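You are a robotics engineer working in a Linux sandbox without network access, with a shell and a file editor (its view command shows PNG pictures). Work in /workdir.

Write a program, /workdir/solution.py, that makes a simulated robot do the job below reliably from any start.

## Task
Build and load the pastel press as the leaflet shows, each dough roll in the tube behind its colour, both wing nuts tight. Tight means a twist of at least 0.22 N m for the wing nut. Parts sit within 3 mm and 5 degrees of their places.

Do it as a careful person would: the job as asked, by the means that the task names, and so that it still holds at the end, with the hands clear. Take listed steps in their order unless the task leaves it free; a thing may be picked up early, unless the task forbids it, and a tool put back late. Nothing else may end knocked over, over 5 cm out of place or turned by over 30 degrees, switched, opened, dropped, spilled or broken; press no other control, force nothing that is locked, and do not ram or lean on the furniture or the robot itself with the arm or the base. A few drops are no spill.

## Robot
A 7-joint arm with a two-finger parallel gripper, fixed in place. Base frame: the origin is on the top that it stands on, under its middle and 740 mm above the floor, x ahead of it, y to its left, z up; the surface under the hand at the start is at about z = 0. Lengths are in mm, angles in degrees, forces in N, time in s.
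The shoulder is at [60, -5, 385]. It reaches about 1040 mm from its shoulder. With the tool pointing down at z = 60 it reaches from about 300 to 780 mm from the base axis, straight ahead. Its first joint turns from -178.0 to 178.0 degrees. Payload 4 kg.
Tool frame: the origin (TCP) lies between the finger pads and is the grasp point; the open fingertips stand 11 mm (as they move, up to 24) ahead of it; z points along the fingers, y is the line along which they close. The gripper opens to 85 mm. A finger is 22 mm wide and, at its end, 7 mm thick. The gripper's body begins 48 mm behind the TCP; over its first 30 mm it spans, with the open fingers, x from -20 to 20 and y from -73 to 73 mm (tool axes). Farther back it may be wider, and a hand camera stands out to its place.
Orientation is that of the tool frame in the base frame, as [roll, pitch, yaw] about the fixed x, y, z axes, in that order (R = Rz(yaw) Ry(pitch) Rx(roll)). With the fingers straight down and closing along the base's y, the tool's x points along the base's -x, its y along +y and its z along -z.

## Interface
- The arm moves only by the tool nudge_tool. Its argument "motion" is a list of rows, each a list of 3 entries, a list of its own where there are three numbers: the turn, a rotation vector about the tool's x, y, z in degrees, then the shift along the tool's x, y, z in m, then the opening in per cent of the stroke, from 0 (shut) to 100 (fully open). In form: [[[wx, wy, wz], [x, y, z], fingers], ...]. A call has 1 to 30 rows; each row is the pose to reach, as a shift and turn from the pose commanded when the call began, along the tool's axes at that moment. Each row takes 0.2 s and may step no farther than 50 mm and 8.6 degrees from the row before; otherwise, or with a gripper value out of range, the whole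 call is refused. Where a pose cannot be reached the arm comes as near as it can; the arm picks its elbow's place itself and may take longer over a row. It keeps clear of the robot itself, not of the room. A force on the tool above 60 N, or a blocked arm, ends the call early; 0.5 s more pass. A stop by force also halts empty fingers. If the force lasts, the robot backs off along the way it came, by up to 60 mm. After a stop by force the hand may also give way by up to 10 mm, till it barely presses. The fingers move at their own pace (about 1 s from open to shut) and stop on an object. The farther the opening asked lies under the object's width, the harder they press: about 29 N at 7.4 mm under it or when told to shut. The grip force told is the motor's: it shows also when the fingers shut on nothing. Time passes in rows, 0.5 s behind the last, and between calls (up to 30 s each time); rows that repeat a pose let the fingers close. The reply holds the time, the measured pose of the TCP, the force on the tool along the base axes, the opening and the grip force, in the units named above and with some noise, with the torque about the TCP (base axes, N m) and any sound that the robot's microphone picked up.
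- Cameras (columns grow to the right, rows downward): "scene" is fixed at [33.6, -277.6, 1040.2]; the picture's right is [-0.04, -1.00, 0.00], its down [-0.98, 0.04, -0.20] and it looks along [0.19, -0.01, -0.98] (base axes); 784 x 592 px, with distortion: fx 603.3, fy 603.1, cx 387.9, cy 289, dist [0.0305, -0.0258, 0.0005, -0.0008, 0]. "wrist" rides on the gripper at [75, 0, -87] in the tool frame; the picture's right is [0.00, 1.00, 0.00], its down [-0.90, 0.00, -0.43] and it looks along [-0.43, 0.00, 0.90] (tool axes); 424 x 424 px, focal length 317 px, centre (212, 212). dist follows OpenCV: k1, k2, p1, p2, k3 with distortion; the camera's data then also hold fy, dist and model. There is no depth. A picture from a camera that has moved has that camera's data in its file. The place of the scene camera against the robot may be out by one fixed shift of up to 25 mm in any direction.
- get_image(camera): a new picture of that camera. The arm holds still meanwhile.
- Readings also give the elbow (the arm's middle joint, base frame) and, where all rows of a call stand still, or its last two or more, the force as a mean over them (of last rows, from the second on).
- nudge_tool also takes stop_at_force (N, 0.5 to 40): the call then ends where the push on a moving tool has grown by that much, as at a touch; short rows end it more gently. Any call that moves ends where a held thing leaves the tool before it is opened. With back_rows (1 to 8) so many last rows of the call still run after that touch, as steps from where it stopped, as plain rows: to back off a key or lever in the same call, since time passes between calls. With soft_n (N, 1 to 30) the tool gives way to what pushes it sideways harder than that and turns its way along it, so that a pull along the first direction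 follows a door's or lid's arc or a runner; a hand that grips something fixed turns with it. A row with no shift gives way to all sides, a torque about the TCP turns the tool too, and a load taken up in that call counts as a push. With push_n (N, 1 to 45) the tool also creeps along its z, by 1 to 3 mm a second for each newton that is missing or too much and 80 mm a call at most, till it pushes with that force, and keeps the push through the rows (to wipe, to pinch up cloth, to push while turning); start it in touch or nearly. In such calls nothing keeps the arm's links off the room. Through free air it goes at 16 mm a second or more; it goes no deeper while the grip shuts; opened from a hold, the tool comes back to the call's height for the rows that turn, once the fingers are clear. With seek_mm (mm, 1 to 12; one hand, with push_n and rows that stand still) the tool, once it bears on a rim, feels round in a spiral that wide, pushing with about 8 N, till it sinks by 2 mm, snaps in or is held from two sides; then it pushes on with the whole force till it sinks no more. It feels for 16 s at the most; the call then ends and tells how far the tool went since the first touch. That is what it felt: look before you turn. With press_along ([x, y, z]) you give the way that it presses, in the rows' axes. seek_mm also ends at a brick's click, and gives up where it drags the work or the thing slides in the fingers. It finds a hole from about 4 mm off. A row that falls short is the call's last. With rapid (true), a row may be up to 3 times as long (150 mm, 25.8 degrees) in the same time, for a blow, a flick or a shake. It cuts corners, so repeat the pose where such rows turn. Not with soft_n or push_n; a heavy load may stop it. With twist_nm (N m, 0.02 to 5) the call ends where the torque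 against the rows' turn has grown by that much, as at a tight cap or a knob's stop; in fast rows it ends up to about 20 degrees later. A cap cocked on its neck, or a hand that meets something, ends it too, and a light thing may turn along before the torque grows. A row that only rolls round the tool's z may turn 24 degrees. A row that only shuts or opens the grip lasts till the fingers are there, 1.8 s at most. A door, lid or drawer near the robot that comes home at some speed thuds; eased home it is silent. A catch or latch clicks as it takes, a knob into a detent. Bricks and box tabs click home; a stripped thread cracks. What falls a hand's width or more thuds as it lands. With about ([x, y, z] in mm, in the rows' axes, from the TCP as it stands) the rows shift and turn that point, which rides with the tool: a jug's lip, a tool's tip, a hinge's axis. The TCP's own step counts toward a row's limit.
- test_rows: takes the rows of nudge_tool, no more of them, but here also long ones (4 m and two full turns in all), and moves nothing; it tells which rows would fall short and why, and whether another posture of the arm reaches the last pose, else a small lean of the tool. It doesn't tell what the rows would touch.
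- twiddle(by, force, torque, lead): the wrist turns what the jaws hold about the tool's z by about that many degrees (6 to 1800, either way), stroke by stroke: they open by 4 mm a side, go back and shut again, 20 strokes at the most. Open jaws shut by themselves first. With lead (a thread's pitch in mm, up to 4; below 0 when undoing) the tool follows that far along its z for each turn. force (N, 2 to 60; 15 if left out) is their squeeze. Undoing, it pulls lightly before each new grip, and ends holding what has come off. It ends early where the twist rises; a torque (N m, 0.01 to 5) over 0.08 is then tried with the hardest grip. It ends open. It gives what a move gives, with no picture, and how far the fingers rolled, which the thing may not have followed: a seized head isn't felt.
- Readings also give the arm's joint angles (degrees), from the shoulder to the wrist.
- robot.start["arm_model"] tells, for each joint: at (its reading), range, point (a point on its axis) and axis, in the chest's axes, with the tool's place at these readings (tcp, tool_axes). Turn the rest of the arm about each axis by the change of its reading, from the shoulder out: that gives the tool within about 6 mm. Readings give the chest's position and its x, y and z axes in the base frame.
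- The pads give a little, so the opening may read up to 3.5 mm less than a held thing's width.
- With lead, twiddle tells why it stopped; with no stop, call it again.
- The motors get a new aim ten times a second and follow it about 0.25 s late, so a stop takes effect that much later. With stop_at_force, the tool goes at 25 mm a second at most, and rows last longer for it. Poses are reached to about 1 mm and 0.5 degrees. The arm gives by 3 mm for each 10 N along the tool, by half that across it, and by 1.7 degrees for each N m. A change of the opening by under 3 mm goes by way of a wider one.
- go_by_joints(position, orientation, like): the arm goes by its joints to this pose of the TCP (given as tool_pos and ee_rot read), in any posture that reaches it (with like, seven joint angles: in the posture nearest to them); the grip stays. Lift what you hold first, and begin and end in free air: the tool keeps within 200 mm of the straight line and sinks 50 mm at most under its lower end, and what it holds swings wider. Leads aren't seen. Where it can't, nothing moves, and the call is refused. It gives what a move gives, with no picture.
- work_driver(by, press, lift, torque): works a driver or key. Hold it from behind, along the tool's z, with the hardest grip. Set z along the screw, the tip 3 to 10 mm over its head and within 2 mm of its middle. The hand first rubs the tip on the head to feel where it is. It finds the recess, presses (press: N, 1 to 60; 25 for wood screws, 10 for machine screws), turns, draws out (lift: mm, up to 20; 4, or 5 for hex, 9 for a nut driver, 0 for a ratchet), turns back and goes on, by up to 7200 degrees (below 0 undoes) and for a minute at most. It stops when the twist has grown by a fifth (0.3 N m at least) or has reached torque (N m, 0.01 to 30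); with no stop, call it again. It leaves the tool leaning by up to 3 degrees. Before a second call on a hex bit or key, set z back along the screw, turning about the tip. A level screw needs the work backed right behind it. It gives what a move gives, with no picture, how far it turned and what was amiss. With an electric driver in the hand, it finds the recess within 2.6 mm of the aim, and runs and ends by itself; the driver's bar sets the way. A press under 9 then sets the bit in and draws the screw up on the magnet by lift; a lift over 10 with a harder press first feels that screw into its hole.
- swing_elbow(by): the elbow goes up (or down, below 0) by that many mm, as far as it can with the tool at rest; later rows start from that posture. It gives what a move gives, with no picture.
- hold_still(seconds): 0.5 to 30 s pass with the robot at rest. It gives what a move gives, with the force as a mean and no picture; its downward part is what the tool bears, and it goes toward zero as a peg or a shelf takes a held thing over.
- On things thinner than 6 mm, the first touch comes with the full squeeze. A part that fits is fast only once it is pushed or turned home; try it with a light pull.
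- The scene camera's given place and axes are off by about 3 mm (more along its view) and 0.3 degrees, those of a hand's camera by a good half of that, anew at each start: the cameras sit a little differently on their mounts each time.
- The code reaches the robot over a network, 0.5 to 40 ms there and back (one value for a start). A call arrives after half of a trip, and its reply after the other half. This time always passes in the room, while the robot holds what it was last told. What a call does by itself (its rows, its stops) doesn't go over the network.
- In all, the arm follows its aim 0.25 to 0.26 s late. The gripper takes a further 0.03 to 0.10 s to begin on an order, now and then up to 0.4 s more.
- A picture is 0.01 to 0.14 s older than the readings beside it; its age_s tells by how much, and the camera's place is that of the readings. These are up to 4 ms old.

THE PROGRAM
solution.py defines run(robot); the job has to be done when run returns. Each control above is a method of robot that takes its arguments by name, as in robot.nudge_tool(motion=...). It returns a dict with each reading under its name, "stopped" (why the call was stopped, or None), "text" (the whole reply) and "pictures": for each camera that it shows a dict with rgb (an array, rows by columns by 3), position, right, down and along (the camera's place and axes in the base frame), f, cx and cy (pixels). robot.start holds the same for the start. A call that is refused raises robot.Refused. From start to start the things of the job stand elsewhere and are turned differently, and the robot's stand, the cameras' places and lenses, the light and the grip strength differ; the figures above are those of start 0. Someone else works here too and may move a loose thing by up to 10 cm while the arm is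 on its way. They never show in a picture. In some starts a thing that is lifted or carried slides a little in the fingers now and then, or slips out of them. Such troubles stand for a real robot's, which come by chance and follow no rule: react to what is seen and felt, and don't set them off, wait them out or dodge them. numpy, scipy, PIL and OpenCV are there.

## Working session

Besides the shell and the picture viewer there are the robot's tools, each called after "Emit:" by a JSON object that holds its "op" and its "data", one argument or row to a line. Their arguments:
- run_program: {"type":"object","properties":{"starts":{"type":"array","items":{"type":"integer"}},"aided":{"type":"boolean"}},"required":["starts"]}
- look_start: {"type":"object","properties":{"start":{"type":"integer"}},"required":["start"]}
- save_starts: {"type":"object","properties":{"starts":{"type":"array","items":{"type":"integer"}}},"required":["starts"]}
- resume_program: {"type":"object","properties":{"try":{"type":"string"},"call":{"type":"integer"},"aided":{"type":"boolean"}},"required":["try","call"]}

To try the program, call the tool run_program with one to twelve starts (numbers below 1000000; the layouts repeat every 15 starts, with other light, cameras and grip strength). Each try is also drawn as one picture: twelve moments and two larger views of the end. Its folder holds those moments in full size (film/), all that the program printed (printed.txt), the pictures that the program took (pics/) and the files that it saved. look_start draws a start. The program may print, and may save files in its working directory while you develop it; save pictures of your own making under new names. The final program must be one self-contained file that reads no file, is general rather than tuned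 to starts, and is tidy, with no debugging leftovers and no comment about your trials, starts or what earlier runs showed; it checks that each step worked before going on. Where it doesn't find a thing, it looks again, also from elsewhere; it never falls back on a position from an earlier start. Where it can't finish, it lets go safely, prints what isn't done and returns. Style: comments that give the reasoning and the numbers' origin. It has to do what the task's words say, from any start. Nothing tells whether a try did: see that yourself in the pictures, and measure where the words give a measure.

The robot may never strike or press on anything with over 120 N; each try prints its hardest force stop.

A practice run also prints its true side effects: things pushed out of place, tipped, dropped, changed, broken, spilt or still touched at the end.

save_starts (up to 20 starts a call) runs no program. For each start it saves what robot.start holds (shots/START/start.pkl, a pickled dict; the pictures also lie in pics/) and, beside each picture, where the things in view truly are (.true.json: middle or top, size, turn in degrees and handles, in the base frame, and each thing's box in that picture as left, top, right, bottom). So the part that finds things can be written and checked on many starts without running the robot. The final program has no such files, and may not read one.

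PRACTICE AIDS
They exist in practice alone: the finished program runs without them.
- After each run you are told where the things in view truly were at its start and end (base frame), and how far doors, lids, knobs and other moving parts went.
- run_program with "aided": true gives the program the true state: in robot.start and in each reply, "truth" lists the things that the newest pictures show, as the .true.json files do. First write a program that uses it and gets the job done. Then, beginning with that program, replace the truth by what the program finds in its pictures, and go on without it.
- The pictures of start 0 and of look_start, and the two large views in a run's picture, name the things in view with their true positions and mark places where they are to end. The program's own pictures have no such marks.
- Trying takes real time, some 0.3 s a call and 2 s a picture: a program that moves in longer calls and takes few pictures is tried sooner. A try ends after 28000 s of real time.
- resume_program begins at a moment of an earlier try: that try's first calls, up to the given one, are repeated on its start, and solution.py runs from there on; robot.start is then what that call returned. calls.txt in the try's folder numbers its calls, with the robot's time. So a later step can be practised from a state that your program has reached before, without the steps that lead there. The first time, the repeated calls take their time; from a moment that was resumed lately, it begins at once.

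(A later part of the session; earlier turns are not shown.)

```bash
cd /workdir && ls && wc -l src/* solution.py && cat dev/build.sh && cat dev/mock.py
```

```text
__pycache__
dev
old
pics
runs
shots
solution.py
src
src_015
src_018
start0
v
   166 src/10_geometry.py
   190 src/20_models.py
   278 src/30_vision.py
    89 src/40_kinematics.py
   115 src/50_arm.py
   207 src/55_room.py
   304 src/60_finding.py
    40 src/62_clutter.py
   149 src/65_hand.py
   324 src/70_looking.py
   275 src/75_gripping.py
   175 src/80_handling.py
    91 src/82_sliding.py
   176 src/85_nuts.py
   166 src/90_job.py
  2836 solution.py
  5581 total
#!/bin/bash
# build.sh [extra dev files]: solution.py from src; without extras it is the final file, free of the dev lines
cd /workdir
if [ $# -gt 0 ]; then cat src/[0-9]*.py "$@" > solution.py; else cat src/[0-9]*.py | grep -v '  #dev$' > solution.py; fi
python3 - <<'P'
import re
s=open('/workdir/solution.py').read()
open('/workdir/solution.py','w').write(re.sub(r'\n{4,}','\n\n\n',s).rstrip('\n')+'\n')
P
python3 -m py_compile solution.py
# mock.py run : the recorded survey, then a blind kinematic robot with believing eyes, to shake out slips of the pen
import sys; sys.path.insert(0,'/workdir/dev')
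import lib
from lib import *
G=vars(lib)
recs=list(islice(records('/workdir/runs/'+sys.argv[1]),40))
def note(*a):
    if a[0] in ('TROUBLE','--','mount','missing','chips','dragged') or len(sys.argv)>2: print(*[('%.2f'%x if isinstance(x,float) else x) for x in a],flush=True)
G['note']=note
class R:
    class Refused(Exception): pass
    def __init__(s): s.start=recs[0][3]; s.n=0; s.live=False; s.calls=0
    def rep(s,stopped=None):
        q=job.arm.kinematics.joints(s.T)
        return {'tool_pos':s.T[:3,3]-job.arm.offset,'ee_rot':Rotation.from_matrix(s.T[:3,:3]).as_euler('xyz',degrees=True),'grip_width':s.w,'contact_force':[0,0,0],'wrist_torque':[0,0,s.tq],'joint angles':q if q is not None else np.zeros(7),'stopped':stopped}
    def get_image(s,camera):
        if not s.live: return s.old('get_image')
        p=dict(recs[0][3]['pictures'][camera]); C=s.T@MOUNT; p.update(position=C[:3,3],right=C[:3,0],down=C[:3,1],along=C[:3,2]); return {'pictures':{camera:p}}
    def old(s,name):
        while True:
            s.n+=1
            if recs[s.n][1]==name or name!='get_image' and recs[s.n][1]!='get_image': return recs[s.n][3]
            if name!='get_image': s.n-=1; return recs[s.n][3] if 'tool_pos' in recs[s.n][3] else recs[s.n-1][3]
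    def go_by_joints(s,position,orientation,like):
        if not s.live: return s.old('go')
        s.T=pose(position+job.arm.offset,Rotation.from_euler('xyz',orientation,degrees=True).as_matrix()); return s.rep()
    def nudge_tool(s,motion,**o):
        if not s.live: return s.old('nudge_tool')
        s.calls+=1; assert 1<=len(motion)<=30
        prev=np.eye(4)
        for r,m,f in motion:
            P=pose(np.array(m)*1000)@turn(r); a,b=difference(prev,P); prev=P; assert 0<=f<=100
            if np.linalg.norm(a)>50 or np.linalg.norm(b)>(24 if np.abs(b[:2]).max()<1e-6 and np.linalg.norm(a)<1e-6 else 8.6): raise R.Refused('step %s %s'%(a,b))
        fr=sys._getframe(); names=[]
        while fr: names.append(fr.f_code.co_name); loc=fr.f_locals if fr.f_code.co_name in('descend','pick','run_down','pull_up') and 'loc' not in locals() else locals().get('loc'); fr=fr.f_back
        ask=f*0.85; stopped=None; s.tq=0
        if 'descend' in names and 'stop_at_force' in o and (lambda h:h<0)(((s.T@P)-s.home)[:3,3]@Z-(4.5 if 'thread' in names else 0)):
            s.T=s.T@P; s.T[2,3]=s.home[2,3]+(4.5 if 'thread' in names else 0); return s.rep('stopped by force')
        if 'thread' in names and o.get('stop_at_force')==5: return s.rep('stopped by force')
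        s.T=s.T@P
        if 'pick' in names and ask<s.w-3 and s.face and abs(ask-s.face.width+s.face.squeeze)<0.1: s.w=s.face.width; s.hold=ask
        elif abs(ask-s.hold)>0.1: s.hold=-9; s.w=10 if 'drag' in names and ask<1 else 47 if 'run_down' in names and ask<30 else 21 if 'feels' in names and ask<20 else ask
        if 'pull_up' in names and 'roll_to' not in names and 'roll' in names:
            if 'twist_nm' in o: stopped='twist'; s.k=0
            else: s.k+=1; s.tq=0.1*s.k
        return s.rep(stopped)
r=R(); job=Job(r); job.read_the_leaflet(); print('survey done',r.n,[(m.name,c) for m,c in job.scout.missing()],flush=True)
r.live=True; r.T=job.arm.T; r.w=85; r.tq=0; r.hold=-9; r.face=None; r.k=0
# the real looking is run, but its results are thrown away
def believing(cls,name,value):
    real=getattr(cls,name)
    def f(self,*a,**k):
        keep=[(t,t.T) for t in job.room.things+[x for x in a if isinstance(x,Thing)]]; grip=job.hand.grip
        real(self,*a,**k)
        for t,T in keep: t.T=T
        job.hand.grip=grip
        return value
    setattr(cls,name,f)
believing(Finder,'refine',0.8); believing(Hand,'see_grip',True); believing(Scout,'see_press',True); believing(Scout,'shows_roll',True); believing(Scout,'shows_seated',True)
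Scout.fit_press=lambda s,v,T:(T,0.9)
_pick=Handler.pick
def pick(s,t,g): r.face=g.face; return _pick(s,t,g)
Handler.pick=pick
_d=Handler.descend
def descend(s,seat,home,st): r.home=home; return _d(s,seat,home,st)
Handler.descend=descend
job.do(); job.stand_clear(); print('undone:',job.undone(),r.calls)
```

```bash
cd /workdir && timeout 560 python3 dev/mock.py 018_start59 2>&1 | tail -40
```

```text
 [-38.41   0.    27.73]]
-- slab 26.95 True [[-0.14  0.   -0.99]
 [ 2.51  0.   28.39]]
-- block 36.39 True [[ 0.    0.   -1.  ]
 [-0.    0.   29.08]]
-- tube 22.53 True [[ 0.17  0.   -0.98]
 [-2.48  0.   59.59]]
-- tube 20.29 True [[ 0.    0.   -1.  ]
 [-0.    0.   59.81]]
-- tube 16.09 True [[ 0.    0.   -1.  ]
 [-0.    0.   59.81]]
-- tube 14.09 True [[ 0.    0.   -1.  ]
 [-0.    0.   59.81]]
-- white roll 13.74 True [[ 0.    0.   -1.  ]
 [-0.    0.   44.55]]
-- brown roll 14.50 True [[ 0.    0.   -1.  ]
 [-0.    0.   44.55]]
-- blue roll 18.58 True [[ 0.    0.   -1.  ]
 [-0.    0.   44.55]]
-- yellow roll 20.68 True [[ 0.    0.   -1.  ]
 [-0.    0.   44.55]]
-- ram 19.83 True [[ 0.    0.   -1.  ]
 [-0.    0.   50.31]]
-- ram 17.82 True [[ 0.    0.   -1.  ]
 [-0.    0.   50.31]]
-- ram 13.85 True [[ 0.    0.   -1.  ]
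 [-0.    0.   50.31]]
-- ram 14.07 True [[ 0.    0.   -1.  ]
 [-0.    0.   50.31]]
-- bar 22.27 True [[  0.     0.    -1.  ]
 [-18.     0.    28.25]]
-- wing nut 56.83 False [[-0.14  0.   -0.99]
 [18.9   0.   39.39]]
-- wing nut 19.37 True [[ 0.    0.   -1.  ]
 [-0.    0.   26.81]]
-- wing nut 49.18 False [[  0.     0.    -1.  ]
 [-20.     0.    38.04]]
-- wing nut 17.77 True [[ 0.    0.   -1.  ]
 [-0.    0.   26.81]]
undone:  506
```

```bash
cd /workdir && cat src/10_geometry src/10_geometry.py src/20_models.py 2>/dev/null
```

```text
import math
from functools import lru_cache
from itertools import islice, product

import cv2
import numpy as np
from scipy import ndimage, optimize
from scipy.spatial.transform import Rotation

# ---------------------------------------------------------------------------
# Geometry. Lengths are in mm, angles in degrees; a pose is a 4 x 4 matrix.
# ---------------------------------------------------------------------------

X, Y, Z = np.eye(3)


def unit(v):
    return v / np.maximum(np.linalg.norm(v, axis=-1, keepdims=True), 1e-9)


def pose(place=(0, 0, 0), axes=None):
    T = np.eye(4)
    T[:3, 3] = place
    if axes is not None:
        T[:3, :3] = axes
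    return T


def shift(x, y, z):
    return pose((x, y, z))


def turn(axis, degrees=1.0):
    """The pose that turns by degrees times the length of axis."""
    return pose(axes=cv2.Rodrigues(np.radians(np.asarray(axis, float) * degrees))[0])


def turn_vector(T):
    return Rotation.from_matrix(T[:3, :3]).as_rotvec(degrees=True)


def inverse(T):
    return np.linalg.inv(T)


def apply(T, points):
    return np.asarray(points, float) @ T[:3, :3].T + T[:3, 3]


def heading(v):
    return math.degrees(math.atan2(v[1], v[0]))


def angle_between(a, b):
    return math.degrees(math.acos(max(-1, min(a @ b / math.sqrt((a @ a) * (b @ b)), 1))))


def flat_pose(x, y, z, yaw):
    return shift(x, y, z) @ turn(Z, yaw)


def difference(A, B):
    """Shift and turn from pose A to pose B, in A's axes."""
    D = inverse(A) @ B
    return D[:3, 3], turn_vector(D)


def between(A, B, share):
    move, rotation = difference(A, B)
    return A @ pose(move * share) @ turn(rotation, share)


class Solid:
    """A box, or a cylinder along its own z, given by its middle and half sizes."""

    def __init__(self, T, half, is_round):
        self.T, self.half, self.is_round = T, np.array(half, float), is_round
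        self.radius = np.sqrt(self.half @ self.half)

    def moved(self, T):
        return Solid(T @ self.T, self.half, self.is_round)

    def distance(self, points):
        """Signed distance of the points from the surface, below 0 inside."""
        p = (points - self.T[:3, 3]) @ self.T[:3, :3]
        x, y, z = (np.abs(p[..., i]) for i in range(3))
        beyond = [np.hypot(x, y) - self.half[0]] if self.is_round else [x - self.half[0], y - self.half[1]]
        beyond = np.array(beyond + [z - self.half[2]])
        return np.sqrt(np.square(np.maximum(beyond, 0)).sum(0)) + np.minimum(beyond.max(0), 0)

    def crossing(self, points, eye, grow=0.0):
        """Where the lines from the points (0) to the eye (1) leave the solid, grown by that much; 0 if they miss it."""
        p = (points - self.T[:3, 3]) @ self.T[:3, :3]
        d = (eye - points) @ self.T[:3, :3]
        d[np.abs(d) < 1e-9] = 1e-9
        half = self.half + grow
        a, b = (-half - p) / d, (half - p) / d
        enter, leave = np.minimum(a, b), np.maximum(a, b)
        if self.is_round:
            dd = (d[:, :2] ** 2).sum(1)
            mid = -(p[:, :2] * d[:, :2]).sum(1) / dd
            square = mid ** 2 - ((p[:, :2] ** 2).sum(1) - half[0] ** 2) / dd
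            width = np.where(square > 0, np.sqrt(np.abs(square)), -1)
            enter[:, :2], leave[:, :2] = (mid - width)[:, None], (mid + width)[:, None]
        leave = np.minimum(leave.min(1), 1)
        return leave * (np.maximum(enter.max(1), 0) < leave)

    def outline(self):
        """Few points that span the solid: a long one gets rings of them all along."""
        ring = circle(0, 0, 0, 1, 0.4)[0][:, :2] if self.is_round else [(1, 1), (1, -1), (-1, 1), (-1, -1)]
        levels = np.linspace(-1, 1, int(self.half[2] / 25) + 2)
        return apply(self.T, np.c_[np.tile(ring, (len(levels), 1)), levels.repeat(len(ring))] * self.half)

    def surface(self, step):
        """Points on the surface, about a step apart."""
        ticks = [np.linspace(-h, h, int(np.ceil(2 * h / step)) + 1) for h in self.half]
        if self.is_round:
            r = self.half[0]
            rings = [(r, z) for z in ticks[2]]
            rings += [(s, z) for s in np.arange(0, r - step / 2, step) for z in ticks[2][[0, -1]]]
            p = np.vstack([circle(0, 0, z, s, step)[0] for s, z in rings])
        else:
            p = np.stack(np.meshgrid(*ticks), -1).reshape(-1, 3)
            p = p[(np.abs(p) > self.half - 1e-6).any(1)]
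        return apply(self.T, p)


def box(x, y, z):
    """A box from its ranges along the three axes."""
    low, high = np.sort([x, y, z]).T
    return Solid(pose((low + high) / 2), (high - low) / 2, False)


def cylinder(radius, z, x=0, y=0):
    return Solid(shift(x, y, (z[0] + z[1]) / 2), (radius, radius, abs(z[1] - z[0]) / 2), True)


def line(a, b, step=3.0):
    """Points and tangents along a straight edge; its corners are left out."""
    a, b = np.array(a, float), np.array(b, float)
    n = max(int(np.linalg.norm(b - a) / step), 1)
    return a + np.outer((np.arange(n) + 0.5) / n, b - a), np.tile(unit(b - a), (n, 1))


def circle(x, y, z, radius, step=1.6):
    n = max(int(2 * np.pi * radius / step), 8)
    a = np.arange(n) * 2 * np.pi / n
    c, s = np.cos(a), np.sin(a)
    return np.c_[x + radius * c, y + radius * s, np.full(n, z)], np.c_[-s, c, np.zeros(n)]


def join(curves):
    return tuple(np.vstack(part) for part in zip(*curves))


def rectangle(x, y, z, corner=0.0, step=3.0):
    """The four sides of a level rectangle, less its rounded corners."""
    return join([line((x[0] + corner, v, z), (x[1] - corner, v, z), step) for v in y]
                + [line((u, y[0] + corner, z), (u, y[1] - corner, z), step) for u in x])


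def box_edges(x, y, z, corner=1.0, step=3.0):
    return join([rectangle(x, y, h, corner, step) for h in z]
                + [line((u, v, z[0]), (u, v, z[1]), step) for u in x for v in y])


# ---------------------------------------------------------------------------
# The parts, as measured in close hand-camera pictures. Each one's origin is in
# the middle of its underside, with x along its length.
# ---------------------------------------------------------------------------

BOARD_TOP = 8.0
PLATE_TOP = 18.0                      # of the press base
SLAB_TOP = PLATE_TOP + 16.0
BLOCK_TOP = SLAB_TOP + 22.0
TUBE_TOP = SLAB_TOP + 55.0
ROLL_TOP = SLAB_TOP + 38.0
RAM_TOP = ROLL_TOP + 40.0
BAR_TOP = RAM_TOP + 16.0
STUD_TOP = 140.0
STUDS = (-92.0, 92.0)
BORES = (-54.0, -18.0, 18.0, 54.0)    # of the block; the colour chips lie in front of them
CHIP_Y = -43.5
NUT_HEIGHT = 12.0                     # of its hub
PITCH = 1.5                           # the studs are M10
RACK_COLUMNS = (-78.0, -26.0, 26.0, 78.0)
RACK_ROWS = {"roll": -58.0, "ram": 0.0, "tube": 58.0}
RACK_TOP = 10.0
RACK_PLACE = shift(255, -20, BOARD_TOP)    # the rack is fixed to the board


class Model:
    """A part's solids, the edges that it shows, and the cylinders whose outline it shows."""

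    def __init__(self, name, solids, edges, outlined=(), rounded=(), sunken=(), is_round=False):
        self.name, self.solids, self.outlined, self.is_round = name, solids, outlined, is_round
        # A rounded edge shows only as an outline, where just one of its faces is seen: (curve, their normals).
        self.rounded = rounded
        # An edge at the foot of a chamfer is seen through the face that it lies in: (curve, that face's z).
        self.sunken = sunken
        self.points, self.tangents = join(edges)
        self.surface = np.vstack([s.surface(max(4.0, s.half.max() / 12)) for s in solids])
        self.middle = (self.surface.min(0) + self.surface.max(0)) / 2
        self.size = np.ptp(self.surface, axis=0)
        self.radius = np.linalg.norm(self.surface - self.middle, axis=1).max()

    def contour(self, eye):
        """Edge points and tangents for an eye at that place in the part's frame."""
        curves = [(self.points, self.tangents)]
        for (points, tangents), side, top in self.rounded:
            outline = ((eye - points) * side).sum(1) * ((eye - points) @ top) < 0
            curves.append((points[outline], tangents[outline]))
        for (points, tangents), face in self.sunken:
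            if (eye[2] - face) / (face - points[0, 2]) > 20:
                curves.append((points + (eye - points) * (face - points[0, 2]) / (eye[2] - points[0, 2]), tangents))
        for c in self.outlined:
            middle, (r, _, h) = c.T[:3, 3], c.half
            to_eye = (eye - middle) * (1, 1, 0)
            near = r / np.linalg.norm(to_eye)
            if near < 0.9:
                e = unit(to_eye)
                for side in (-1, 1):
                    p = middle + r * (near * e + side * np.sqrt(1 - near ** 2) * np.cross(Z, e))
                    curves.append(line(p - h * Z, p + h * Z, 2.0))
        return join(curves)


def plank(name, length, width, height, holes=()):
    ranges = (-length / 2, length / 2), (-width / 2, width / 2), (0, height)
    rims = [circle(x, 0, height, r) for x, r in holes]
    return Model(name, [box(*ranges)], [box_edges(*ranges)] + rims)


def make_base():
    # The plate's edges are rounded: its outline runs 4 mm over its foot and 2 mm under its top.
    plate = (-110, 110), (-55, 55), (4, PLATE_TOP - 2)
    studs = [cylinder(5, (PLATE_TOP, STUD_TOP - 1), x) for x in STUDS]
    threads = [cylinder(5, (104, STUD_TOP - 1), x) for x in STUDS]
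    rim = box((-80, 80), (-30, 30), (PLATE_TOP - 2, PLATE_TOP + 4))
    label = PLATE_TOP + 0.3
    edges = [rectangle(*plate[:2], 4, corner=4)]
    edges += [line((x, -52, label), (x, -35, label), 2) for x in (-80.3, 80.3)]
    edges += [rectangle((x - 14.2, x + 14.2), (CHIP_Y - 8, CHIP_Y + 8), label, 4, 2) for x in BORES]
    edges += [circle(x, 0, STUD_TOP, 4.0, 0.8) for x in STUDS]
    rounded = [(line((-106, 55 * s, 16), (106, 55 * s, 16)), s * Y, Z) for s in (-1, 1)]
    rounded += [(line((110 * s, -51, 16), (110 * s, 51, 16)), s * X, Z) for s in (-1, 1)]
    core = box((-106, 106), (-51, 51), (0, PLATE_TOP))
    return Model("base", [core, box(*plate), rim] + studs, edges, threads, rounded)


def make_rack():
    body = (-105, 105), (-85, 85), (0, RACK_TOP)
    holes = [circle(x, RACK_ROWS["ram"], RACK_TOP, 8.5, 1.0) for x in RACK_COLUMNS]
    return Model("rack", [box(*body)], [rectangle(*body[:2], RACK_TOP, 2, 5)] + holes)


def make_turned(name, steps, rims, rounded_rims=(), sunken_rims=()):
    solids = [cylinder(r, z) for r, z in steps]
    rounded = [(circle(0, 0, z, r), circle(0, 0, 0, r)[0], Z) for r, z in rounded_rims]
    sunken = [(circle(0, 0, z, r), face) for r, z, face in sunken_rims]
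    return Model(name, solids, [circle(0, 0, z, r) for r, z in rims], solids, rounded, sunken, is_round=True)


def make_nut():
    hub = cylinder(11, (0, NUT_HEIGHT))
    wings = [box((side * 10, side * 24), (-2.5, 2.5), (4, 24)) for side in (-1, 1)]
    edges = [circle(0, 0, NUT_HEIGHT, 11, 1.2), circle(0, 0, 0, 11), circle(0, 0, NUT_HEIGHT, 5, 1.0)]
    edges += [line((side * 14, y, 21), (side * 22, y, 21), 1.2) for side in (-1, 1) for y in (-2.5, 2.5)]
    return Model("wing nut", [hub] + wings, edges, [hub])


BOARD = Model("board", [box((-380, 380), (-115, 115), (0, BOARD_TOP))],
              [rectangle((-380, 380), (-115, 115), BOARD_TOP, 2, 8)])
RACK = make_rack()
BASE = make_base()
SLAB = plank("slab", 150, 50, 16)
BLOCK = plank("block", 212, 44, 22, [(x, 11.5) for x in BORES] + [(x, 5.5) for x in STUDS])
BAR = plank("bar", 212, 30, 16, [(x, 5.6) for x in STUDS])
TUBE = make_turned("tube", [(11, (0, 55))], [(11, 0), (10.9, 54.8)], sunken_rims=[(7.9, 53.9, 55), (7.9, 1.1, 0)])
ROLL = make_turned("roll", [(7.5, (0, 38))], [(7.3, 0)], [(7.3, 38)])
RAM = make_turned("ram", [(7.5, (0, 26)), (11, (26, 40))], [(7.3, 0), (11, 26), (10.8, 40)])
NUT = make_nut()


class Group:
    """Things that move as one, in the frame of the first. It can be fitted like a model."""

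    def __init__(self, things):
        self.members = [(t.model, inverse(things[0].T) @ t.T) for t in things]
        self.solids = [s.moved(T) for model, T in self.members for s in model.solids]
        self.middle = things[0].model.middle

    def contour(self, eye):
        curves = [(T, model.contour(apply(inverse(T), eye))) for model, T in self.members]
        return join([(apply(T, points), tangents @ T[:3, :3].T) for T, (points, tangents) in curves])


class Thing:
    """A part of the job and where it is believed to be."""

    def __init__(self, model, T, colour=None):
        self.model, self.T, self.colour = model, T, colour
        self.is_propped = False     # in a hole or on other parts, so that it may lie any way

    def __str__(self):
        return f"{self.colour} {self.model.name}" if self.colour else self.model.name

    @property
    def middle(self):
        return apply(self.T, self.model.middle)

    def solids(self):
        return [s.moved(self.T) for s in self.model.solids]


# ---------------------------------------------------------------------------
# The hand, in the tool frame, from the data sheet and side views of it.
# ---------------------------------------------------------------------------

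STROKE = 85.0
PAD_HALF = 11.0
# The hand camera's place and axes (right, down, along): it looks in by 25.5 degrees.
MOUNT = shift(75, 0, -87.4) @ turn(Y, -25.5) @ turn(Z, 90)


def fingertip(opening):
    """How far the tips stand ahead of the TCP: they swing on links 57 mm long."""
    return np.sqrt(57.2 ** 2 - (opening / 2 - 5.2) ** 2) - 32.6


def finger_solids(opening):
    tip, y = fingertip(opening), opening / 2
    pads = [box((-PAD_HALF, PAD_HALF), (s * y, s * (y + 7)), (tip - 38, tip)) for s in (-1, 1)]
    backs = [box((-8, 8), (s * (y + 7), s * (y + 13.5)), (tip - 38, tip - 6)) for s in (-1, 1)]
    return pads + backs


def body_solids(opening):
    tip, y = fingertip(opening), opening / 2
    links = []
    for s in (-1, 1):
        links += [box((-17.5, 17.5), (s * y, s * (y + 15)), (tip - 52, tip - 38)),
                  box((-14, 14), (s * y, s * (y + 32)), (tip - 62, tip - 41)),
                  box((-14, 14), (0, s * max(y + 32, 56)), (tip - 82, tip - 62)),
                  box((-14, 14), (0, s * max(y + 32, 67)), (-92, tip - 82))]
    camera = Solid(MOUNT @ shift(0, 0, -13), (13, 13, 12), False)
    return links + [box((-20, 20), (-42, 42), (-101, -48)), cylinder(39, (-300, -101)),
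                    box((-54, -30), (-19, 19), (-119, -82)), camera, box((37, 70), (-6, 6), (-126, -104)),
                    box((33, 78), (-46, 46), (-165, -139)), cylinder(55, (-360, -230))]


def hand_in_view(tool, opening):
    """The parts of the hand that its camera can see: the fingers, their links and the palm."""
    return [s.moved(tool) for s in finger_solids(opening) + body_solids(opening)[:9]]
```

```bash
cd /workdir && dev/build.sh dev/log.py && rm -rf src_019 && cp -r src src_019 && df -h . | tail -1 && grep -n "truth" solution.py | head
```

```text
/dev/vda        252G  8.5G   73G  11% /
2756:    c=[t for t in _S.get('truth',[]) if thing.model.name in t['name'] and (thing.colour or '') in t['name']]
2807:        _pickle.dump((_S['n'],name,kw,rep),s.f); s.f.flush(); _S['t']=rep.get('t',_S['t']); _S['truth']=rep.get('truth') or _S.get('truth',[])
2808:        _S.setdefault('all',{}).update({(t['name'],tuple(t['centre'])):t for t in _S['truth']})
```

Emit:
{"op": "run_program", "data": {
  "starts": [60,61,62,63,64,66,67,69,72,74],
  "aided": true
}}

```text
start 60: the program ran to its end; ended at 1635 s after 762 calls; force stops 0; side effects: none; picture: runs/019_start60/film.png
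truly, at the start (base frame, mm): pastel press base middle [150.0, -217.0, 76.0], turned -156.0 degrees; plaster slab middle [182.0, 0.0, 16.0], turned -90.0 degrees; mould block middle [262.0, 5.0, 19.0], turned -90.0 degrees; pressure bar middle [332.0, 0.0, 16.0], turned -90.0 degrees; mould tube middle [300.0, -427.0, 36.0], turned -90.0 degrees; yellow dough roll middle [184.0, -531.0, 27.0], turned -90.0 degrees; ram middle [-5.0, -313.0, 20.0], turned 93.0 degrees; mould tube middle [300.0, -479.0, 36.0], turned -90.0 degrees; blue dough roll middle [184.0, -427.0, 27.0], turned -90.0 degrees; ram middle [112.0, -503.0, 20.0], turned -41.0 degrees; mould tube middle [300.0, -531.0, 36.0], turned -90.0 degrees; brown dough roll middle [184.0, -583.0, 27.0], turned -90.0 degrees; ram middle [411.0, -505.0, 20.0], turned -103.0 degrees; mould tube middle [300.0, -583.0, 36.0], turned -90.0 degrees; white dough roll middle [184.0, -479.0, 27.0], turned -90.0 degrees; ram middle [267.0, -661.0, 20.0], turned -126.0 degrees
truly, at the end (base frame, mm): pastel press base middle [135.0, -258.0, 76.0], turned -158.0 degrees; plaster slab middle [137.0, -259.0, 31.0], turned -158.0 degrees; mould block middle [135.0, -257.0, 50.0], turned -158.0 degrees; pressure bar middle [132.0, -259.0, 125.0], turned 22.0 degrees; mould tube middle [151.0, -251.0, 68.0], turned 112.0 degrees; mould tube middle [184.0, -238.0, 69.0], turned -128.0 degrees; mould tube middle [118.0, -264.0, 66.0], turned -158.0 degrees; mould tube middle [84.0, -278.0, 64.0], turned 42.0 degrees; wing nut middle [217.0, -224.0, 149.0], turned 88.0 degrees; wing nut middle [46.0, -292.0, 140.0], turned 133.0 degrees; press board middle [263.0, -250.0, 9.0], turned -90.0 degrees; press leaflet middle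 [546.0, -331.0, 133.0], turned -87.0 degrees
Mishap: the wing nut slipped out of the fingers.
The press is built and loaded, both wing nuts tight.

start 61: the program ran to its end; ended at 1358 s after 652 calls; force stops 0; side effects: none; picture: runs/019_start61/film.png
truly, at the start (base frame, mm): pastel press base middle [401.0, -94.0, 78.0], turned -45.0 degrees; plaster slab middle [222.0, -58.0, 14.0], turned -138.0 degrees; mould block middle [252.0, 118.0, 19.0], turned -45.0 degrees; pressure bar middle [332.0, 134.0, 16.0], turned 128.0 degrees; mould tube middle [585.0, -161.0, 36.0], turned -45.0 degrees; yellow dough roll middle [576.0, -316.0, 27.0], turned -45.0 degrees; ram middle [347.0, -300.0, 20.0], turned -70.0 degrees; mould tube middle [622.0, -197.0, 36.0], turned -45.0 degrees; blue dough roll middle [503.0, -243.0, 27.0], turned -45.0 degrees; ram middle [523.0, -383.0, 20.0], turned -57.0 degrees; mould tube middle [658.0, -234.0, 36.0], turned -45.0 degrees; brown dough roll middle [613.0, -353.0, 27.0], turned -45.0 degrees; ram middle [295.0, -175.0, 20.0], turned -168.0 degrees; mould tube middle [695.0, -271.0, 36.0], turned -45.0 degrees; white dough roll middle [540.0, -279.0, 27.0], turned -45.0 degrees; ram middle [513.0, -173.0, 28.0], turned 31.0 degrees
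truly, at the end (base frame, mm): pastel press base middle [401.0, -94.0, 78.0], turned -45.0 degrees; plaster slab middle [402.0, -94.0, 34.0], turned 135.0 degrees; mould block middle [400.0, -94.0, 53.0], turned -45.0 degrees; pressure bar middle [402.0, -95.0, 128.0], turned -45.0 degrees; mould tube middle [363.0, -55.0, 69.0], turned 165.0 degrees; mould tube middle [389.0, -81.0, 69.0], turned 0.0 degrees; mould tube middle [413.0, -106.0, 69.0], turned 0.0 degrees; mould tube middle [438.0, -132.0, 69.0], turned 30.0 degrees; wing nut middle [336.0, -29.0, 148.0], turned 154.0 degrees; wing nut middle [466.0, -160.0, 147.0], turned -148.0 degrees; press board middle [433.0, -62.0, 9.0], turned -45.0 degrees; press leaflet middle [582.0, 140.0, 133.0], turned -40.0 degrees
Mishap: the fingers didn't close right on the slab.
The press is built and loaded, both wing nuts tight.

start 62: the program ran to its end; ended at 1372 s after 671 calls; force stops 0; side effects: none; picture: runs/019_start62/film.png
truly, at the start (base frame, mm): pastel press base middle [401.0, -94.0, 78.0], turned -45.0 degrees; plaster slab middle [199.0, 58.0, 16.0], turned -45.0 degrees; mould block middle [252.0, 118.0, 19.0], turned -45.0 degrees; pressure bar middle [279.0, 232.0, 16.0], turned 132.0 degrees; mould tube middle [585.0, -161.0, 36.0], turned -45.0 degrees; yellow dough roll middle [576.0, -316.0, 27.0], turned -45.0 degrees; ram middle [299.0, -259.0, 20.0], turned 112.0 degrees; mould tube middle [622.0, -197.0, 36.0], turned -45.0 degrees; blue dough roll middle [503.0, -243.0, 27.0], turned -45.0 degrees; ram middle [504.0, -42.0, 28.0], turned -77.0 degrees; mould tube middle [658.0, -234.0, 36.0], turned -45.0 degrees; brown dough roll middle [613.0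, -353.0, 27.0], turned -45.0 degrees; ram middle [266.0, -186.0, 20.0], turned 82.0 degrees; mould tube middle [695.0, -271.0, 36.0], turned -45.0 degrees; white dough roll middle [540.0, -279.0, 27.0], turned -45.0 degrees; ram middle [555.0, -136.0, 28.0], turned -150.0 degrees
truly, at the end (base frame, mm): pastel press base middle [401.0, -94.0, 78.0], turned -45.0 degrees; plaster slab middle [401.0, -95.0, 34.0], turned 135.0 degrees; mould block middle [402.0, -94.0, 53.0], turned -45.0 degrees; pressure bar middle [402.0, -95.0, 128.0], turned 135.0 degrees; mould tube middle [364.0, -55.0, 69.0], turned 91.0 degrees; ram middle [364.0, -54.0, 100.0], turned -8.0 degrees; mould tube middle [390.0, -81.0, 69.0], turned 180.0 degrees; ram middle [390.0, -81.0, 100.0], turned -62.0 degrees; mould tube middle [414.0, -106.0, 69.0], turned 120.0 degrees; ram middle [440.0, -131.0, 100.0], turned 141.0 degrees; mould tube middle [440.0, -131.0, 69.0], turned 15.0 degrees; ram middle [414.0, -106.0, 100.0], turned -180.0 degrees; wing nut middle [336.0, -29.0, 148.0], turned 165.0 degrees; wing nut middle [466.0, -160.0, 147.0], turned 117.0 degrees; press board middle [433.0, -62.0, 9.0], turned -45.0 degrees; press leaflet middle [697.0, 88.0, 133.0], turned -51.0 degrees
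Mishap: the tube slipped out of the fingers.
The press is built and loaded, both wing nuts tight.

start 63: the program ran to its end; ended at 1305 s after 625 calls; force stops 0; side effects: none; picture: runs/019_start63/film.png
truly, at the start (base frame, mm): pastel press base middle [512.0, 49.0, 70.0], turned -16.0 degrees; plaster slab middle [277.0, 125.0, 14.0], turned -120.0 degrees; mould block middle [95.0, 262.0, 19.0], turned 0.0 degrees; pressure bar middle [100.0, 332.0, 16.0], turned 0.0 degrees; mould tube middle [527.0, 300.0, 36.0], turned 0.0 degrees; yellow dough roll middle [631.0, 184.0, 27.0], turned 0.0 degrees; ram middle [696.0, 50.0, 20.0], turned 88.0 degrees; mould tube middle [579.0, 300.0, 36.0], turned 0.0 degrees; blue dough roll middle [527.0, 184.0, 27.0], turned 0.0 degrees; ram middle [600.0, 362.0, 28.0], turned 136.0 degrees; mould tube middle [631.0, 300.0, 36.0], turned 0.0 degrees; brown dough roll middle [683.0, 184.0, 27.0], turned 0.0 degrees; ram middle [453.0, 229.0, 28.0], turned -156.0 degrees; mould tube middle [683.0, 300.0, 36.0], turned 0.0 degrees; white dough roll middle [579.0, 184.0, 27.0], turned 0.0 degrees; ram middle [750.0, 288.0, 20.0], turned -2.0 degrees
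truly, at the end (base frame, mm): pastel press base middle [512.0, 49.0, 70.0], turned -16.0 degrees; plaster slab middle [512.0, 50.0, 26.0], turned -16.0 degrees; mould block middle [512.0, 50.0, 45.0], turned -16.0 degrees; pressure bar middle [512.0, 50.0, 120.0], turned -16.0 degrees; mould tube middle [460.0, 66.0, 61.0], turned 178.0 degrees; mould tube middle [495.0, 56.0, 61.0], turned -2.0 degrees; mould tube middle [530.0, 46.0, 61.0], turned -32.0 degrees; wing nut middle [600.0, 23.0, 139.0], turned -27.0 degrees; wing nut middle [424.0, 75.0, 140.0], turned 177.0 degrees; press board middle [350.0, 262.0, 9.0], turned 0.0 degrees
The press is built and loaded, both wing nuts tight.

start 64: the program ran to its end; ended at 1349 s after 647 calls; force stops 0; side effects: none; picture: runs/019_start64/film.png
truly, at the start (base frame, mm): pastel press base middle [181.0, -276.0, 77.0], turned -177.0 degrees; plaster slab middle [200.0, -92.0, 16.0], turned -91.0 degrees; mould block middle [280.0, -88.0, 19.0], turned -91.0 degrees; pressure bar middle [376.0, -14.0, 16.0], turned -87.0 degrees; mould tube middle [314.0, -520.0, 36.0], turned -91.0 degrees; yellow dough roll middle [197.0, -623.0, 27.0], turned -91.0 degrees; ram middle [325.0, -293.0, 28.0], turned 28.0 degrees; mould tube middle [313.0, -572.0, 36.0], turned -91.0 degrees; blue dough roll middle [198.0, -519.0, 27.0], turned -91.0 degrees; ram middle [117.0, -409.0, 20.0], turned 8.0 degrees; mould tube middle [313.0, -624.0, 36.0], turned -91.0 degrees; brown dough roll middle [196.0, -675.0, 27.0], turned -91.0 degrees; ram middle [40.0, -707.0, 20.0], turned -119.0 degrees; mould tube middle [312.0, -676.0, 36.0], turned -91.0 degrees; white dough roll middle [197.0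, -571.0, 27.0], turned -91.0 degrees; ram middle [340.0, -462.0, 28.0], turned -138.0 degrees
truly, at the end (base frame, mm): pastel press base middle [180.0, -275.0, 77.0], turned -178.0 degrees; plaster slab middle [180.0, -275.0, 32.0], turned -179.0 degrees; mould block middle [179.0, -274.0, 51.0], turned 2.0 degrees; pressure bar middle [178.0, -275.0, 126.0], turned -179.0 degrees; mould tube middle [233.0, -272.0, 69.0], turned 92.0 degrees; mould tube middle [197.0, -274.0, 68.0], turned -28.0 degrees; mould tube middle [161.0, -275.0, 67.0], turned -113.0 degrees; mould tube middle [125.0, -276.0, 67.0], turned 167.0 degrees; wing nut middle [270.0, -272.0, 148.0], turned 69.0 degrees; wing nut middle [87.0, -277.0, 144.0], turned 9.0 degrees; press board middle [278.0, -343.0, 9.0], turned -91.0 degrees; press leaflet middle [534.0, -400.0, 133.0], turned -97.0 degrees
Mishap: the wing nut slipped out of the fingers.
The press is built and loaded, both wing nuts tight.

start 66: the program ran to its end; ended at 1481 s after 722 calls; force stops 0; side effects: none; picture: runs/019_start66/film.png
truly, at the start (base frame, mm): pastel press base middle [354.0, 154.0, 76.0], turned -77.0 degrees; plaster slab middle [197.0, 134.0, 15.0], turned -91.0 degrees; mould block middle [95.0, 262.0, 19.0], turned 0.0 degrees; pressure bar middle [100.0, 332.0, 16.0], turned 0.0 degrees; mould tube middle [527.0, 300.0, 36.0], turned 0.0 degrees; yellow dough roll middle [631.0, 184.0, 27.0], turned 0.0 degrees; ram middle [236.0, 356.0, 28.0], turned 81.0 degrees; mould tube middle [579.0, 300.0, 36.0], turned 0.0 degrees; blue dough roll middle [527.0, 184.0, 27.0], turned 0.0 degrees; ram middle [628.0, 127.0, 20.0], turned 33.0 degrees; mould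 tube middle [631.0, 300.0, 36.0], turned 0.0 degrees; brown dough roll middle [683.0, 184.0, 27.0], turned 0.0 degrees; ram middle [555.0, 124.0, 10.0], turned 8.0 degrees; mould tube middle [683.0, 300.0, 36.0], turned 0.0 degrees; white dough roll middle [579.0, 184.0, 27.0], turned 0.0 degrees; ram middle [722.0, 346.0, 28.0], turned -111.0 degrees
truly, at the end (base frame, mm): pastel press base middle [353.0, 153.0, 76.0], turned -79.0 degrees; plaster slab middle [354.0, 153.0, 32.0], turned -79.0 degrees; mould block middle [352.0, 152.0, 51.0], turned 101.0 degrees; pressure bar middle [353.0, 151.0, 126.0], turned -79.0 degrees; mould tube middle [349.0, 169.0, 68.0], turned -4.0 degrees; mould tube middle [342.0, 206.0, 69.0], turned -64.0 degrees; mould tube middle [356.0, 135.0, 67.0], turned -34.0 degrees; mould tube middle [363.0, 99.0, 66.0], turned -64.0 degrees; wing nut middle [335.0, 241.0, 148.0], turned 23.0 degrees; wing nut middle [370.0, 61.0, 143.0], turned -125.0 degrees; press board middle [350.0, 262.0, 9.0], turned 0.0 degrees; press leaflet middle [314.0, 527.0, 133.0], turned -7.0 degrees
Mishap: the wing nut isn't where it was.
The press is built and loaded, both wing nuts tight.

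start 67: the program ran to its end; ended at 1277 s after 605 calls; force stops 0; side effects: none; picture: runs/019_start67/film.png
truly, at the start (base frame, mm): pastel press base middle [350.0, 217.0, 78.0], turned 0.0 degrees; plaster slab middle [312.0, 73.0, 8.0], turned -19.0 degrees; mould block middle [95.0, 262.0, 19.0], turned 0.0 degrees; pressure bar middle [100.0, 332.0, 16.0], turned 0.0 degrees; mould tube middle [527.0, 300.0, 36.0], turned 0.0 degrees; yellow dough roll middle [631.0, 184.0, 27.0], turned 0.0 degrees; ram middle [593.0, 443.0, 20.0], turned -24.0 degrees; mould tube middle [579.0, 300.0, 36.0], turned 0.0 degrees; blue dough roll middle [527.0, 184.0, 27.0], turned 0.0 degrees; ram middle [552.0, 391.0, 20.0], turned 67.0 degrees; mould tube middle [631.0, 300.0, 36.0], turned 0.0 degrees; brown dough roll middle [683.0, 184.0, 27.0], turned 0.0 degrees; ram middle [666.0, 113.0, 10.0], turned -2.0 degrees; mould tube middle [683.0, 300.0, 36.0], turned 0.0 degrees; white dough roll middle [579.0, 184.0, 27.0], turned 0.0 degrees; ram middle [786.0, 143.0, 20.0], turned -23.0 degrees
truly, at the end (base frame, mm): pastel press base middle [350.0, 217.0, 78.0], turned 0.0 degrees; plaster slab middle [350.0, 218.0, 34.0], turned -180.0 degrees; mould block middle [349.0, 217.0, 53.0], turned 180.0 degrees; pressure bar middle [349.0, 218.0, 128.0], turned 0.0 degrees; mould tube middle [295.0, 218.0, 69.0], turned 45.0 degrees; mould tube middle [331.0, 218.0, 69.0], turned 30.0 degrees; mould tube middle [367.0, 218.0, 69.0], turned 59.0 degrees; mould tube middle [403.0, 217.0, 69.0], turned 31.0 degrees; wing nut middle [258.0, 217.0, 148.0], turned -146.0 degrees; wing nut middle [442.0, 217.0, 147.0], turned -105.0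 degrees; press board middle [350.0, 262.0, 9.0], turned 0.0 degrees; press leaflet middle [296.0, 522.0, 133.0], turned -2.0 degrees
The press is built and loaded, both wing nuts tight.

start 69: the program ran to its end; ended at 1409 s after 663 calls; force stops 0; side effects: none; picture: runs/019_start69/film.png
truly, at the start (base frame, mm): pastel press base middle [217.0, 450.0, 78.0], turned -90.0 degrees; plaster slab middle [182.0, 700.0, 16.0], turned -90.0 degrees; mould block middle [262.0, 705.0, 19.0], turned -90.0 degrees; pressure bar middle [332.0, 700.0, 16.0], turned -90.0 degrees; mould tube middle [300.0, 273.0, 36.0], turned -90.0 degrees; yellow dough roll middle [184.0, 169.0, 27.0], turned -90.0 degrees; ram middle [360.0, 252.0, 28.0], turned 84.0 degrees; mould tube middle [300.0, 221.0, 36.0], turned -90.0 degrees; blue dough roll middle [184.0, 273.0, 27.0], turned -90.0 degrees; ram middle [22.0, 405.0, 20.0], turned -129.0 degrees; mould tube middle [300.0, 169.0, 36.0], turned -90.0 degrees; brown dough roll middle [184.0, 117.0, 27.0], turned -90.0 degrees; ram middle [95.0, 525.0, 20.0], turned 166.0 degrees; mould tube middle [300.0, 117.0, 36.0], turned -90.0 degrees; white dough roll middle [184.0, 221.0, 27.0], turned -90.0 degrees; ram middle [342.0, 49.0, 10.0], turned -131.0 degrees
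truly, at the end (base frame, mm): pastel press base middle [217.0, 450.0, 78.0], turned -90.0 degrees; plaster slab middle [218.0, 450.0, 34.0], turned -90.0 degrees; mould block middle [217.0, 450.0, 53.0], turned -90.0 degrees; pressure bar middle [218.0, 450.0, 128.0], turned 90.0 degrees; mould tube middle [217.0, 468.0, 69.0], turned 135.0 degrees; mould tube middle [217.0, 505.0, 69.0], turned -60.0 degrees; mould tube middle [218.0, 432.0, 69.0], turned -105.0 degrees; mould tube middle [218.0, 396.0, 69.0], turned -105.0 degrees; wing nut middle [217.0, 542.0, 148.0], turned 101.0 degrees; wing nut middle [217.0, 358.0, 147.0], turned -65.0 degrees; press board middle [262.0, 450.0, 9.0], turned -90.0 degrees; press leaflet middle [520.0, 418.0, 133.0], turned -95.0 degrees
Mishap: the block slipped out of the fingers.
The press is built and loaded, both wing nuts tight.

start 72: the program ran to its end; ended at 1623 s after 760 calls; force stops 0; side effects: none; picture: runs/019_start72/film.png
truly, at the start (base frame, mm): pastel press base middle [288.0, 103.0, 75.0], turned 59.0 degrees; plaster slab middle [-5.0, 397.0, 13.0], turned 176.0 degrees; mould block middle [45.0, 262.0, 19.0], turned 0.0 degrees; pressure bar middle [50.0, 332.0, 16.0], turned 0.0 degrees; mould tube middle [477.0, 300.0, 36.0], turned 0.0 degrees; yellow dough roll middle [581.0, 184.0, 27.0], turned 0.0 degrees; ram middle [442.0, 198.0, 28.0], turned 31.0 degrees; mould tube middle [529.0, 300.0, 36.0], turned 0.0 degrees; blue dough roll middle [477.0, 184.0, 27.0], turned 0.0 degrees; ram middle [644.0, 438.0, 20.0], turned 105.0 degrees; mould tube middle [581.0, 300.0, 36.0], turned 0.0 degrees; brown dough roll middle [633.0, 184.0, 27.0], turned 0.0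 degrees; ram middle [676.0, 280.0, 28.0], turned -99.0 degrees; mould tube middle [633.0, 300.0, 36.0], turned 0.0 degrees; white dough roll middle [529.0, 184.0, 27.0], turned 0.0 degrees; ram middle [505.0, 346.0, 28.0], turned 86.0 degrees
truly, at the end (base frame, mm): pastel press base middle [335.0, 122.0, 75.0], turned 75.0 degrees; plaster slab middle [335.0, 123.0, 31.0], turned -105.0 degrees; mould block middle [335.0, 123.0, 50.0], turned -105.0 degrees; pressure bar middle [334.0, 119.0, 124.0], turned 76.0 degrees; mould tube middle [331.0, 105.0, 66.0], turned -180.0 degrees; mould tube middle [339.0, 140.0, 67.0], turned 30.0 degrees; mould tube middle [322.0, 69.0, 64.0], turned 165.0 degrees; mould tube middle [349.0, 175.0, 69.0], turned 60.0 degrees; wing nut middle [311.0, 30.0, 141.0], turned -11.0 degrees; press board middle [300.0, 263.0, 9.0], turned 0.0 degrees
Mishap: the slab isn't where it was.
Mishap: the block can't be gripped where it is.
Mishap: the ram can't be gripped where it is.
The press is built and loaded, both wing nuts tight.

start 74: the program ran to its end; ended at 1392 s after 660 calls; force stops 0; side effects: none; picture: runs/019_start74/film.png
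truly, at the start (base frame, mm): pastel press base middle [312.0, -62.0, 77.0], turned 50.0 degrees; plaster slab middle [164.0, 93.0, 16.0], turned -45.0 degrees; mould block middle [274.0, 272.0, 17.0], turned -45.0 degrees; pressure bar middle [270.0, 199.0, 16.0], turned -45.0 degrees; mould tube middle [549.0, -125.0, 36.0], turned -45.0 degrees; yellow dough roll middle [541.0, -281.0, 27.0], turned -45.0 degrees; ram middle [537.0, 24.0, 20.0], turned 10.0 degrees; mould tube middle [586.0, -162.0, 36.0], turned -45.0 degrees; blue dough roll middle [467.0, -207.0, 27.0], turned -45.0 degrees; ram middle [371.0, -215.0, 20.0], turned 129.0 degrees; mould tube middle [623.0, -199.0, 36.0], turned -45.0 degrees; brown dough roll middle [578.0, -318.0, 27.0], turned -45.0 degrees; ram middle [609.0, -64.0, 20.0], turned -47.0 degrees; mould tube middle [660.0, -235.0, 36.0], turned -45.0 degrees; white dough roll middle [504.0, -244.0, 27.0], turned -45.0 degrees; ram middle [517.0, -451.0, 20.0], turned 128.0 degrees
truly, at the end (base frame, mm): pastel press base middle [330.0, -66.0, 77.0], turned 60.0 degrees; plaster slab middle [330.0, -65.0, 33.0], turned -120.0 degrees; mould block middle [330.0, -65.0, 52.0], turned -120.0 degrees; pressure bar middle [329.0, -66.0, 126.0], turned -120.0 degrees; mould tube middle [303.0, -113.0, 67.0], turned -45.0 degrees; ram middle [302.0, -113.0, 98.0], turned -20.0 degrees; mould tube middle [321.0, -82.0, 68.0], turned 105.0 degrees; ram middle [320.0, -82.0, 98.0], turned -51.0 degrees; mould tube middle [339.0, -50.0, 68.0], turned -15.0 degrees; ram middle [338.0, -51.0, 99.0], turned 29.0 degrees; mould tube middle [356.0, -18.0, 69.0], turned 46.0 degrees; ram middle [356.0, -18.0, 99.0], turned 115.0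 degrees; wing nut middle [283.0, -146.0, 145.0], turned 130.0 degrees; wing nut middle [375.0, 13.0, 147.0], turned 139.0 degrees; press board middle [397.0, -27.0, 9.0], turned -45.0 degrees
The press is built and loaded, both wing nuts tight.
```

View /workdir/runs/019_start72/film.png

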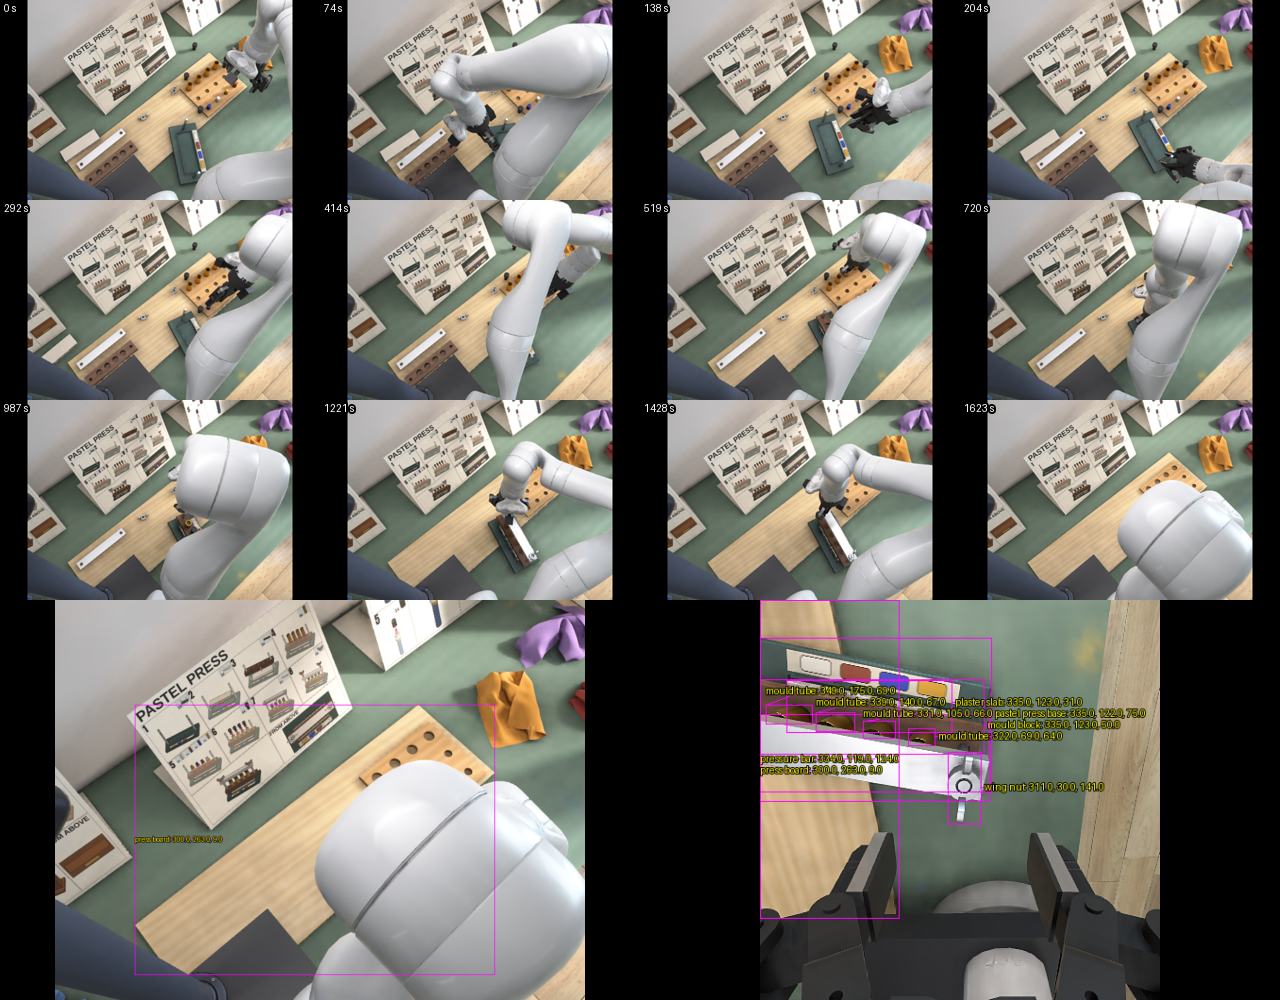

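```bash
cd /workdir && cat dev/n.sh && ls v | head -50 && grep -h -i "twist\|tight" runs/019_start*/notes.txt | cut -c1-160 | tail -50
```

```text
#!/bin/bash
# n.sh run from to : compact notes
awk -v a=$2 -v b=$3 '$1+0>=a && $1+0<=b' runs/$1/notes.txt | grep -v "^ \[" | sed 's/ t[0-9]* / /; s/  */ /g; s/\[ /[/g; s/ \]/]/g; s/-0\. /0 /g; s/-0\.\]/0]/g' | cut -c1-${4:-150}
a.jpg
a.png
a35.png
a36.png
b.png
c.png
c0.png
c1.png
d.png
l0.png
l1.png
l2.png
m0.png
m1.png
m2.png
m3.png
w.png
```

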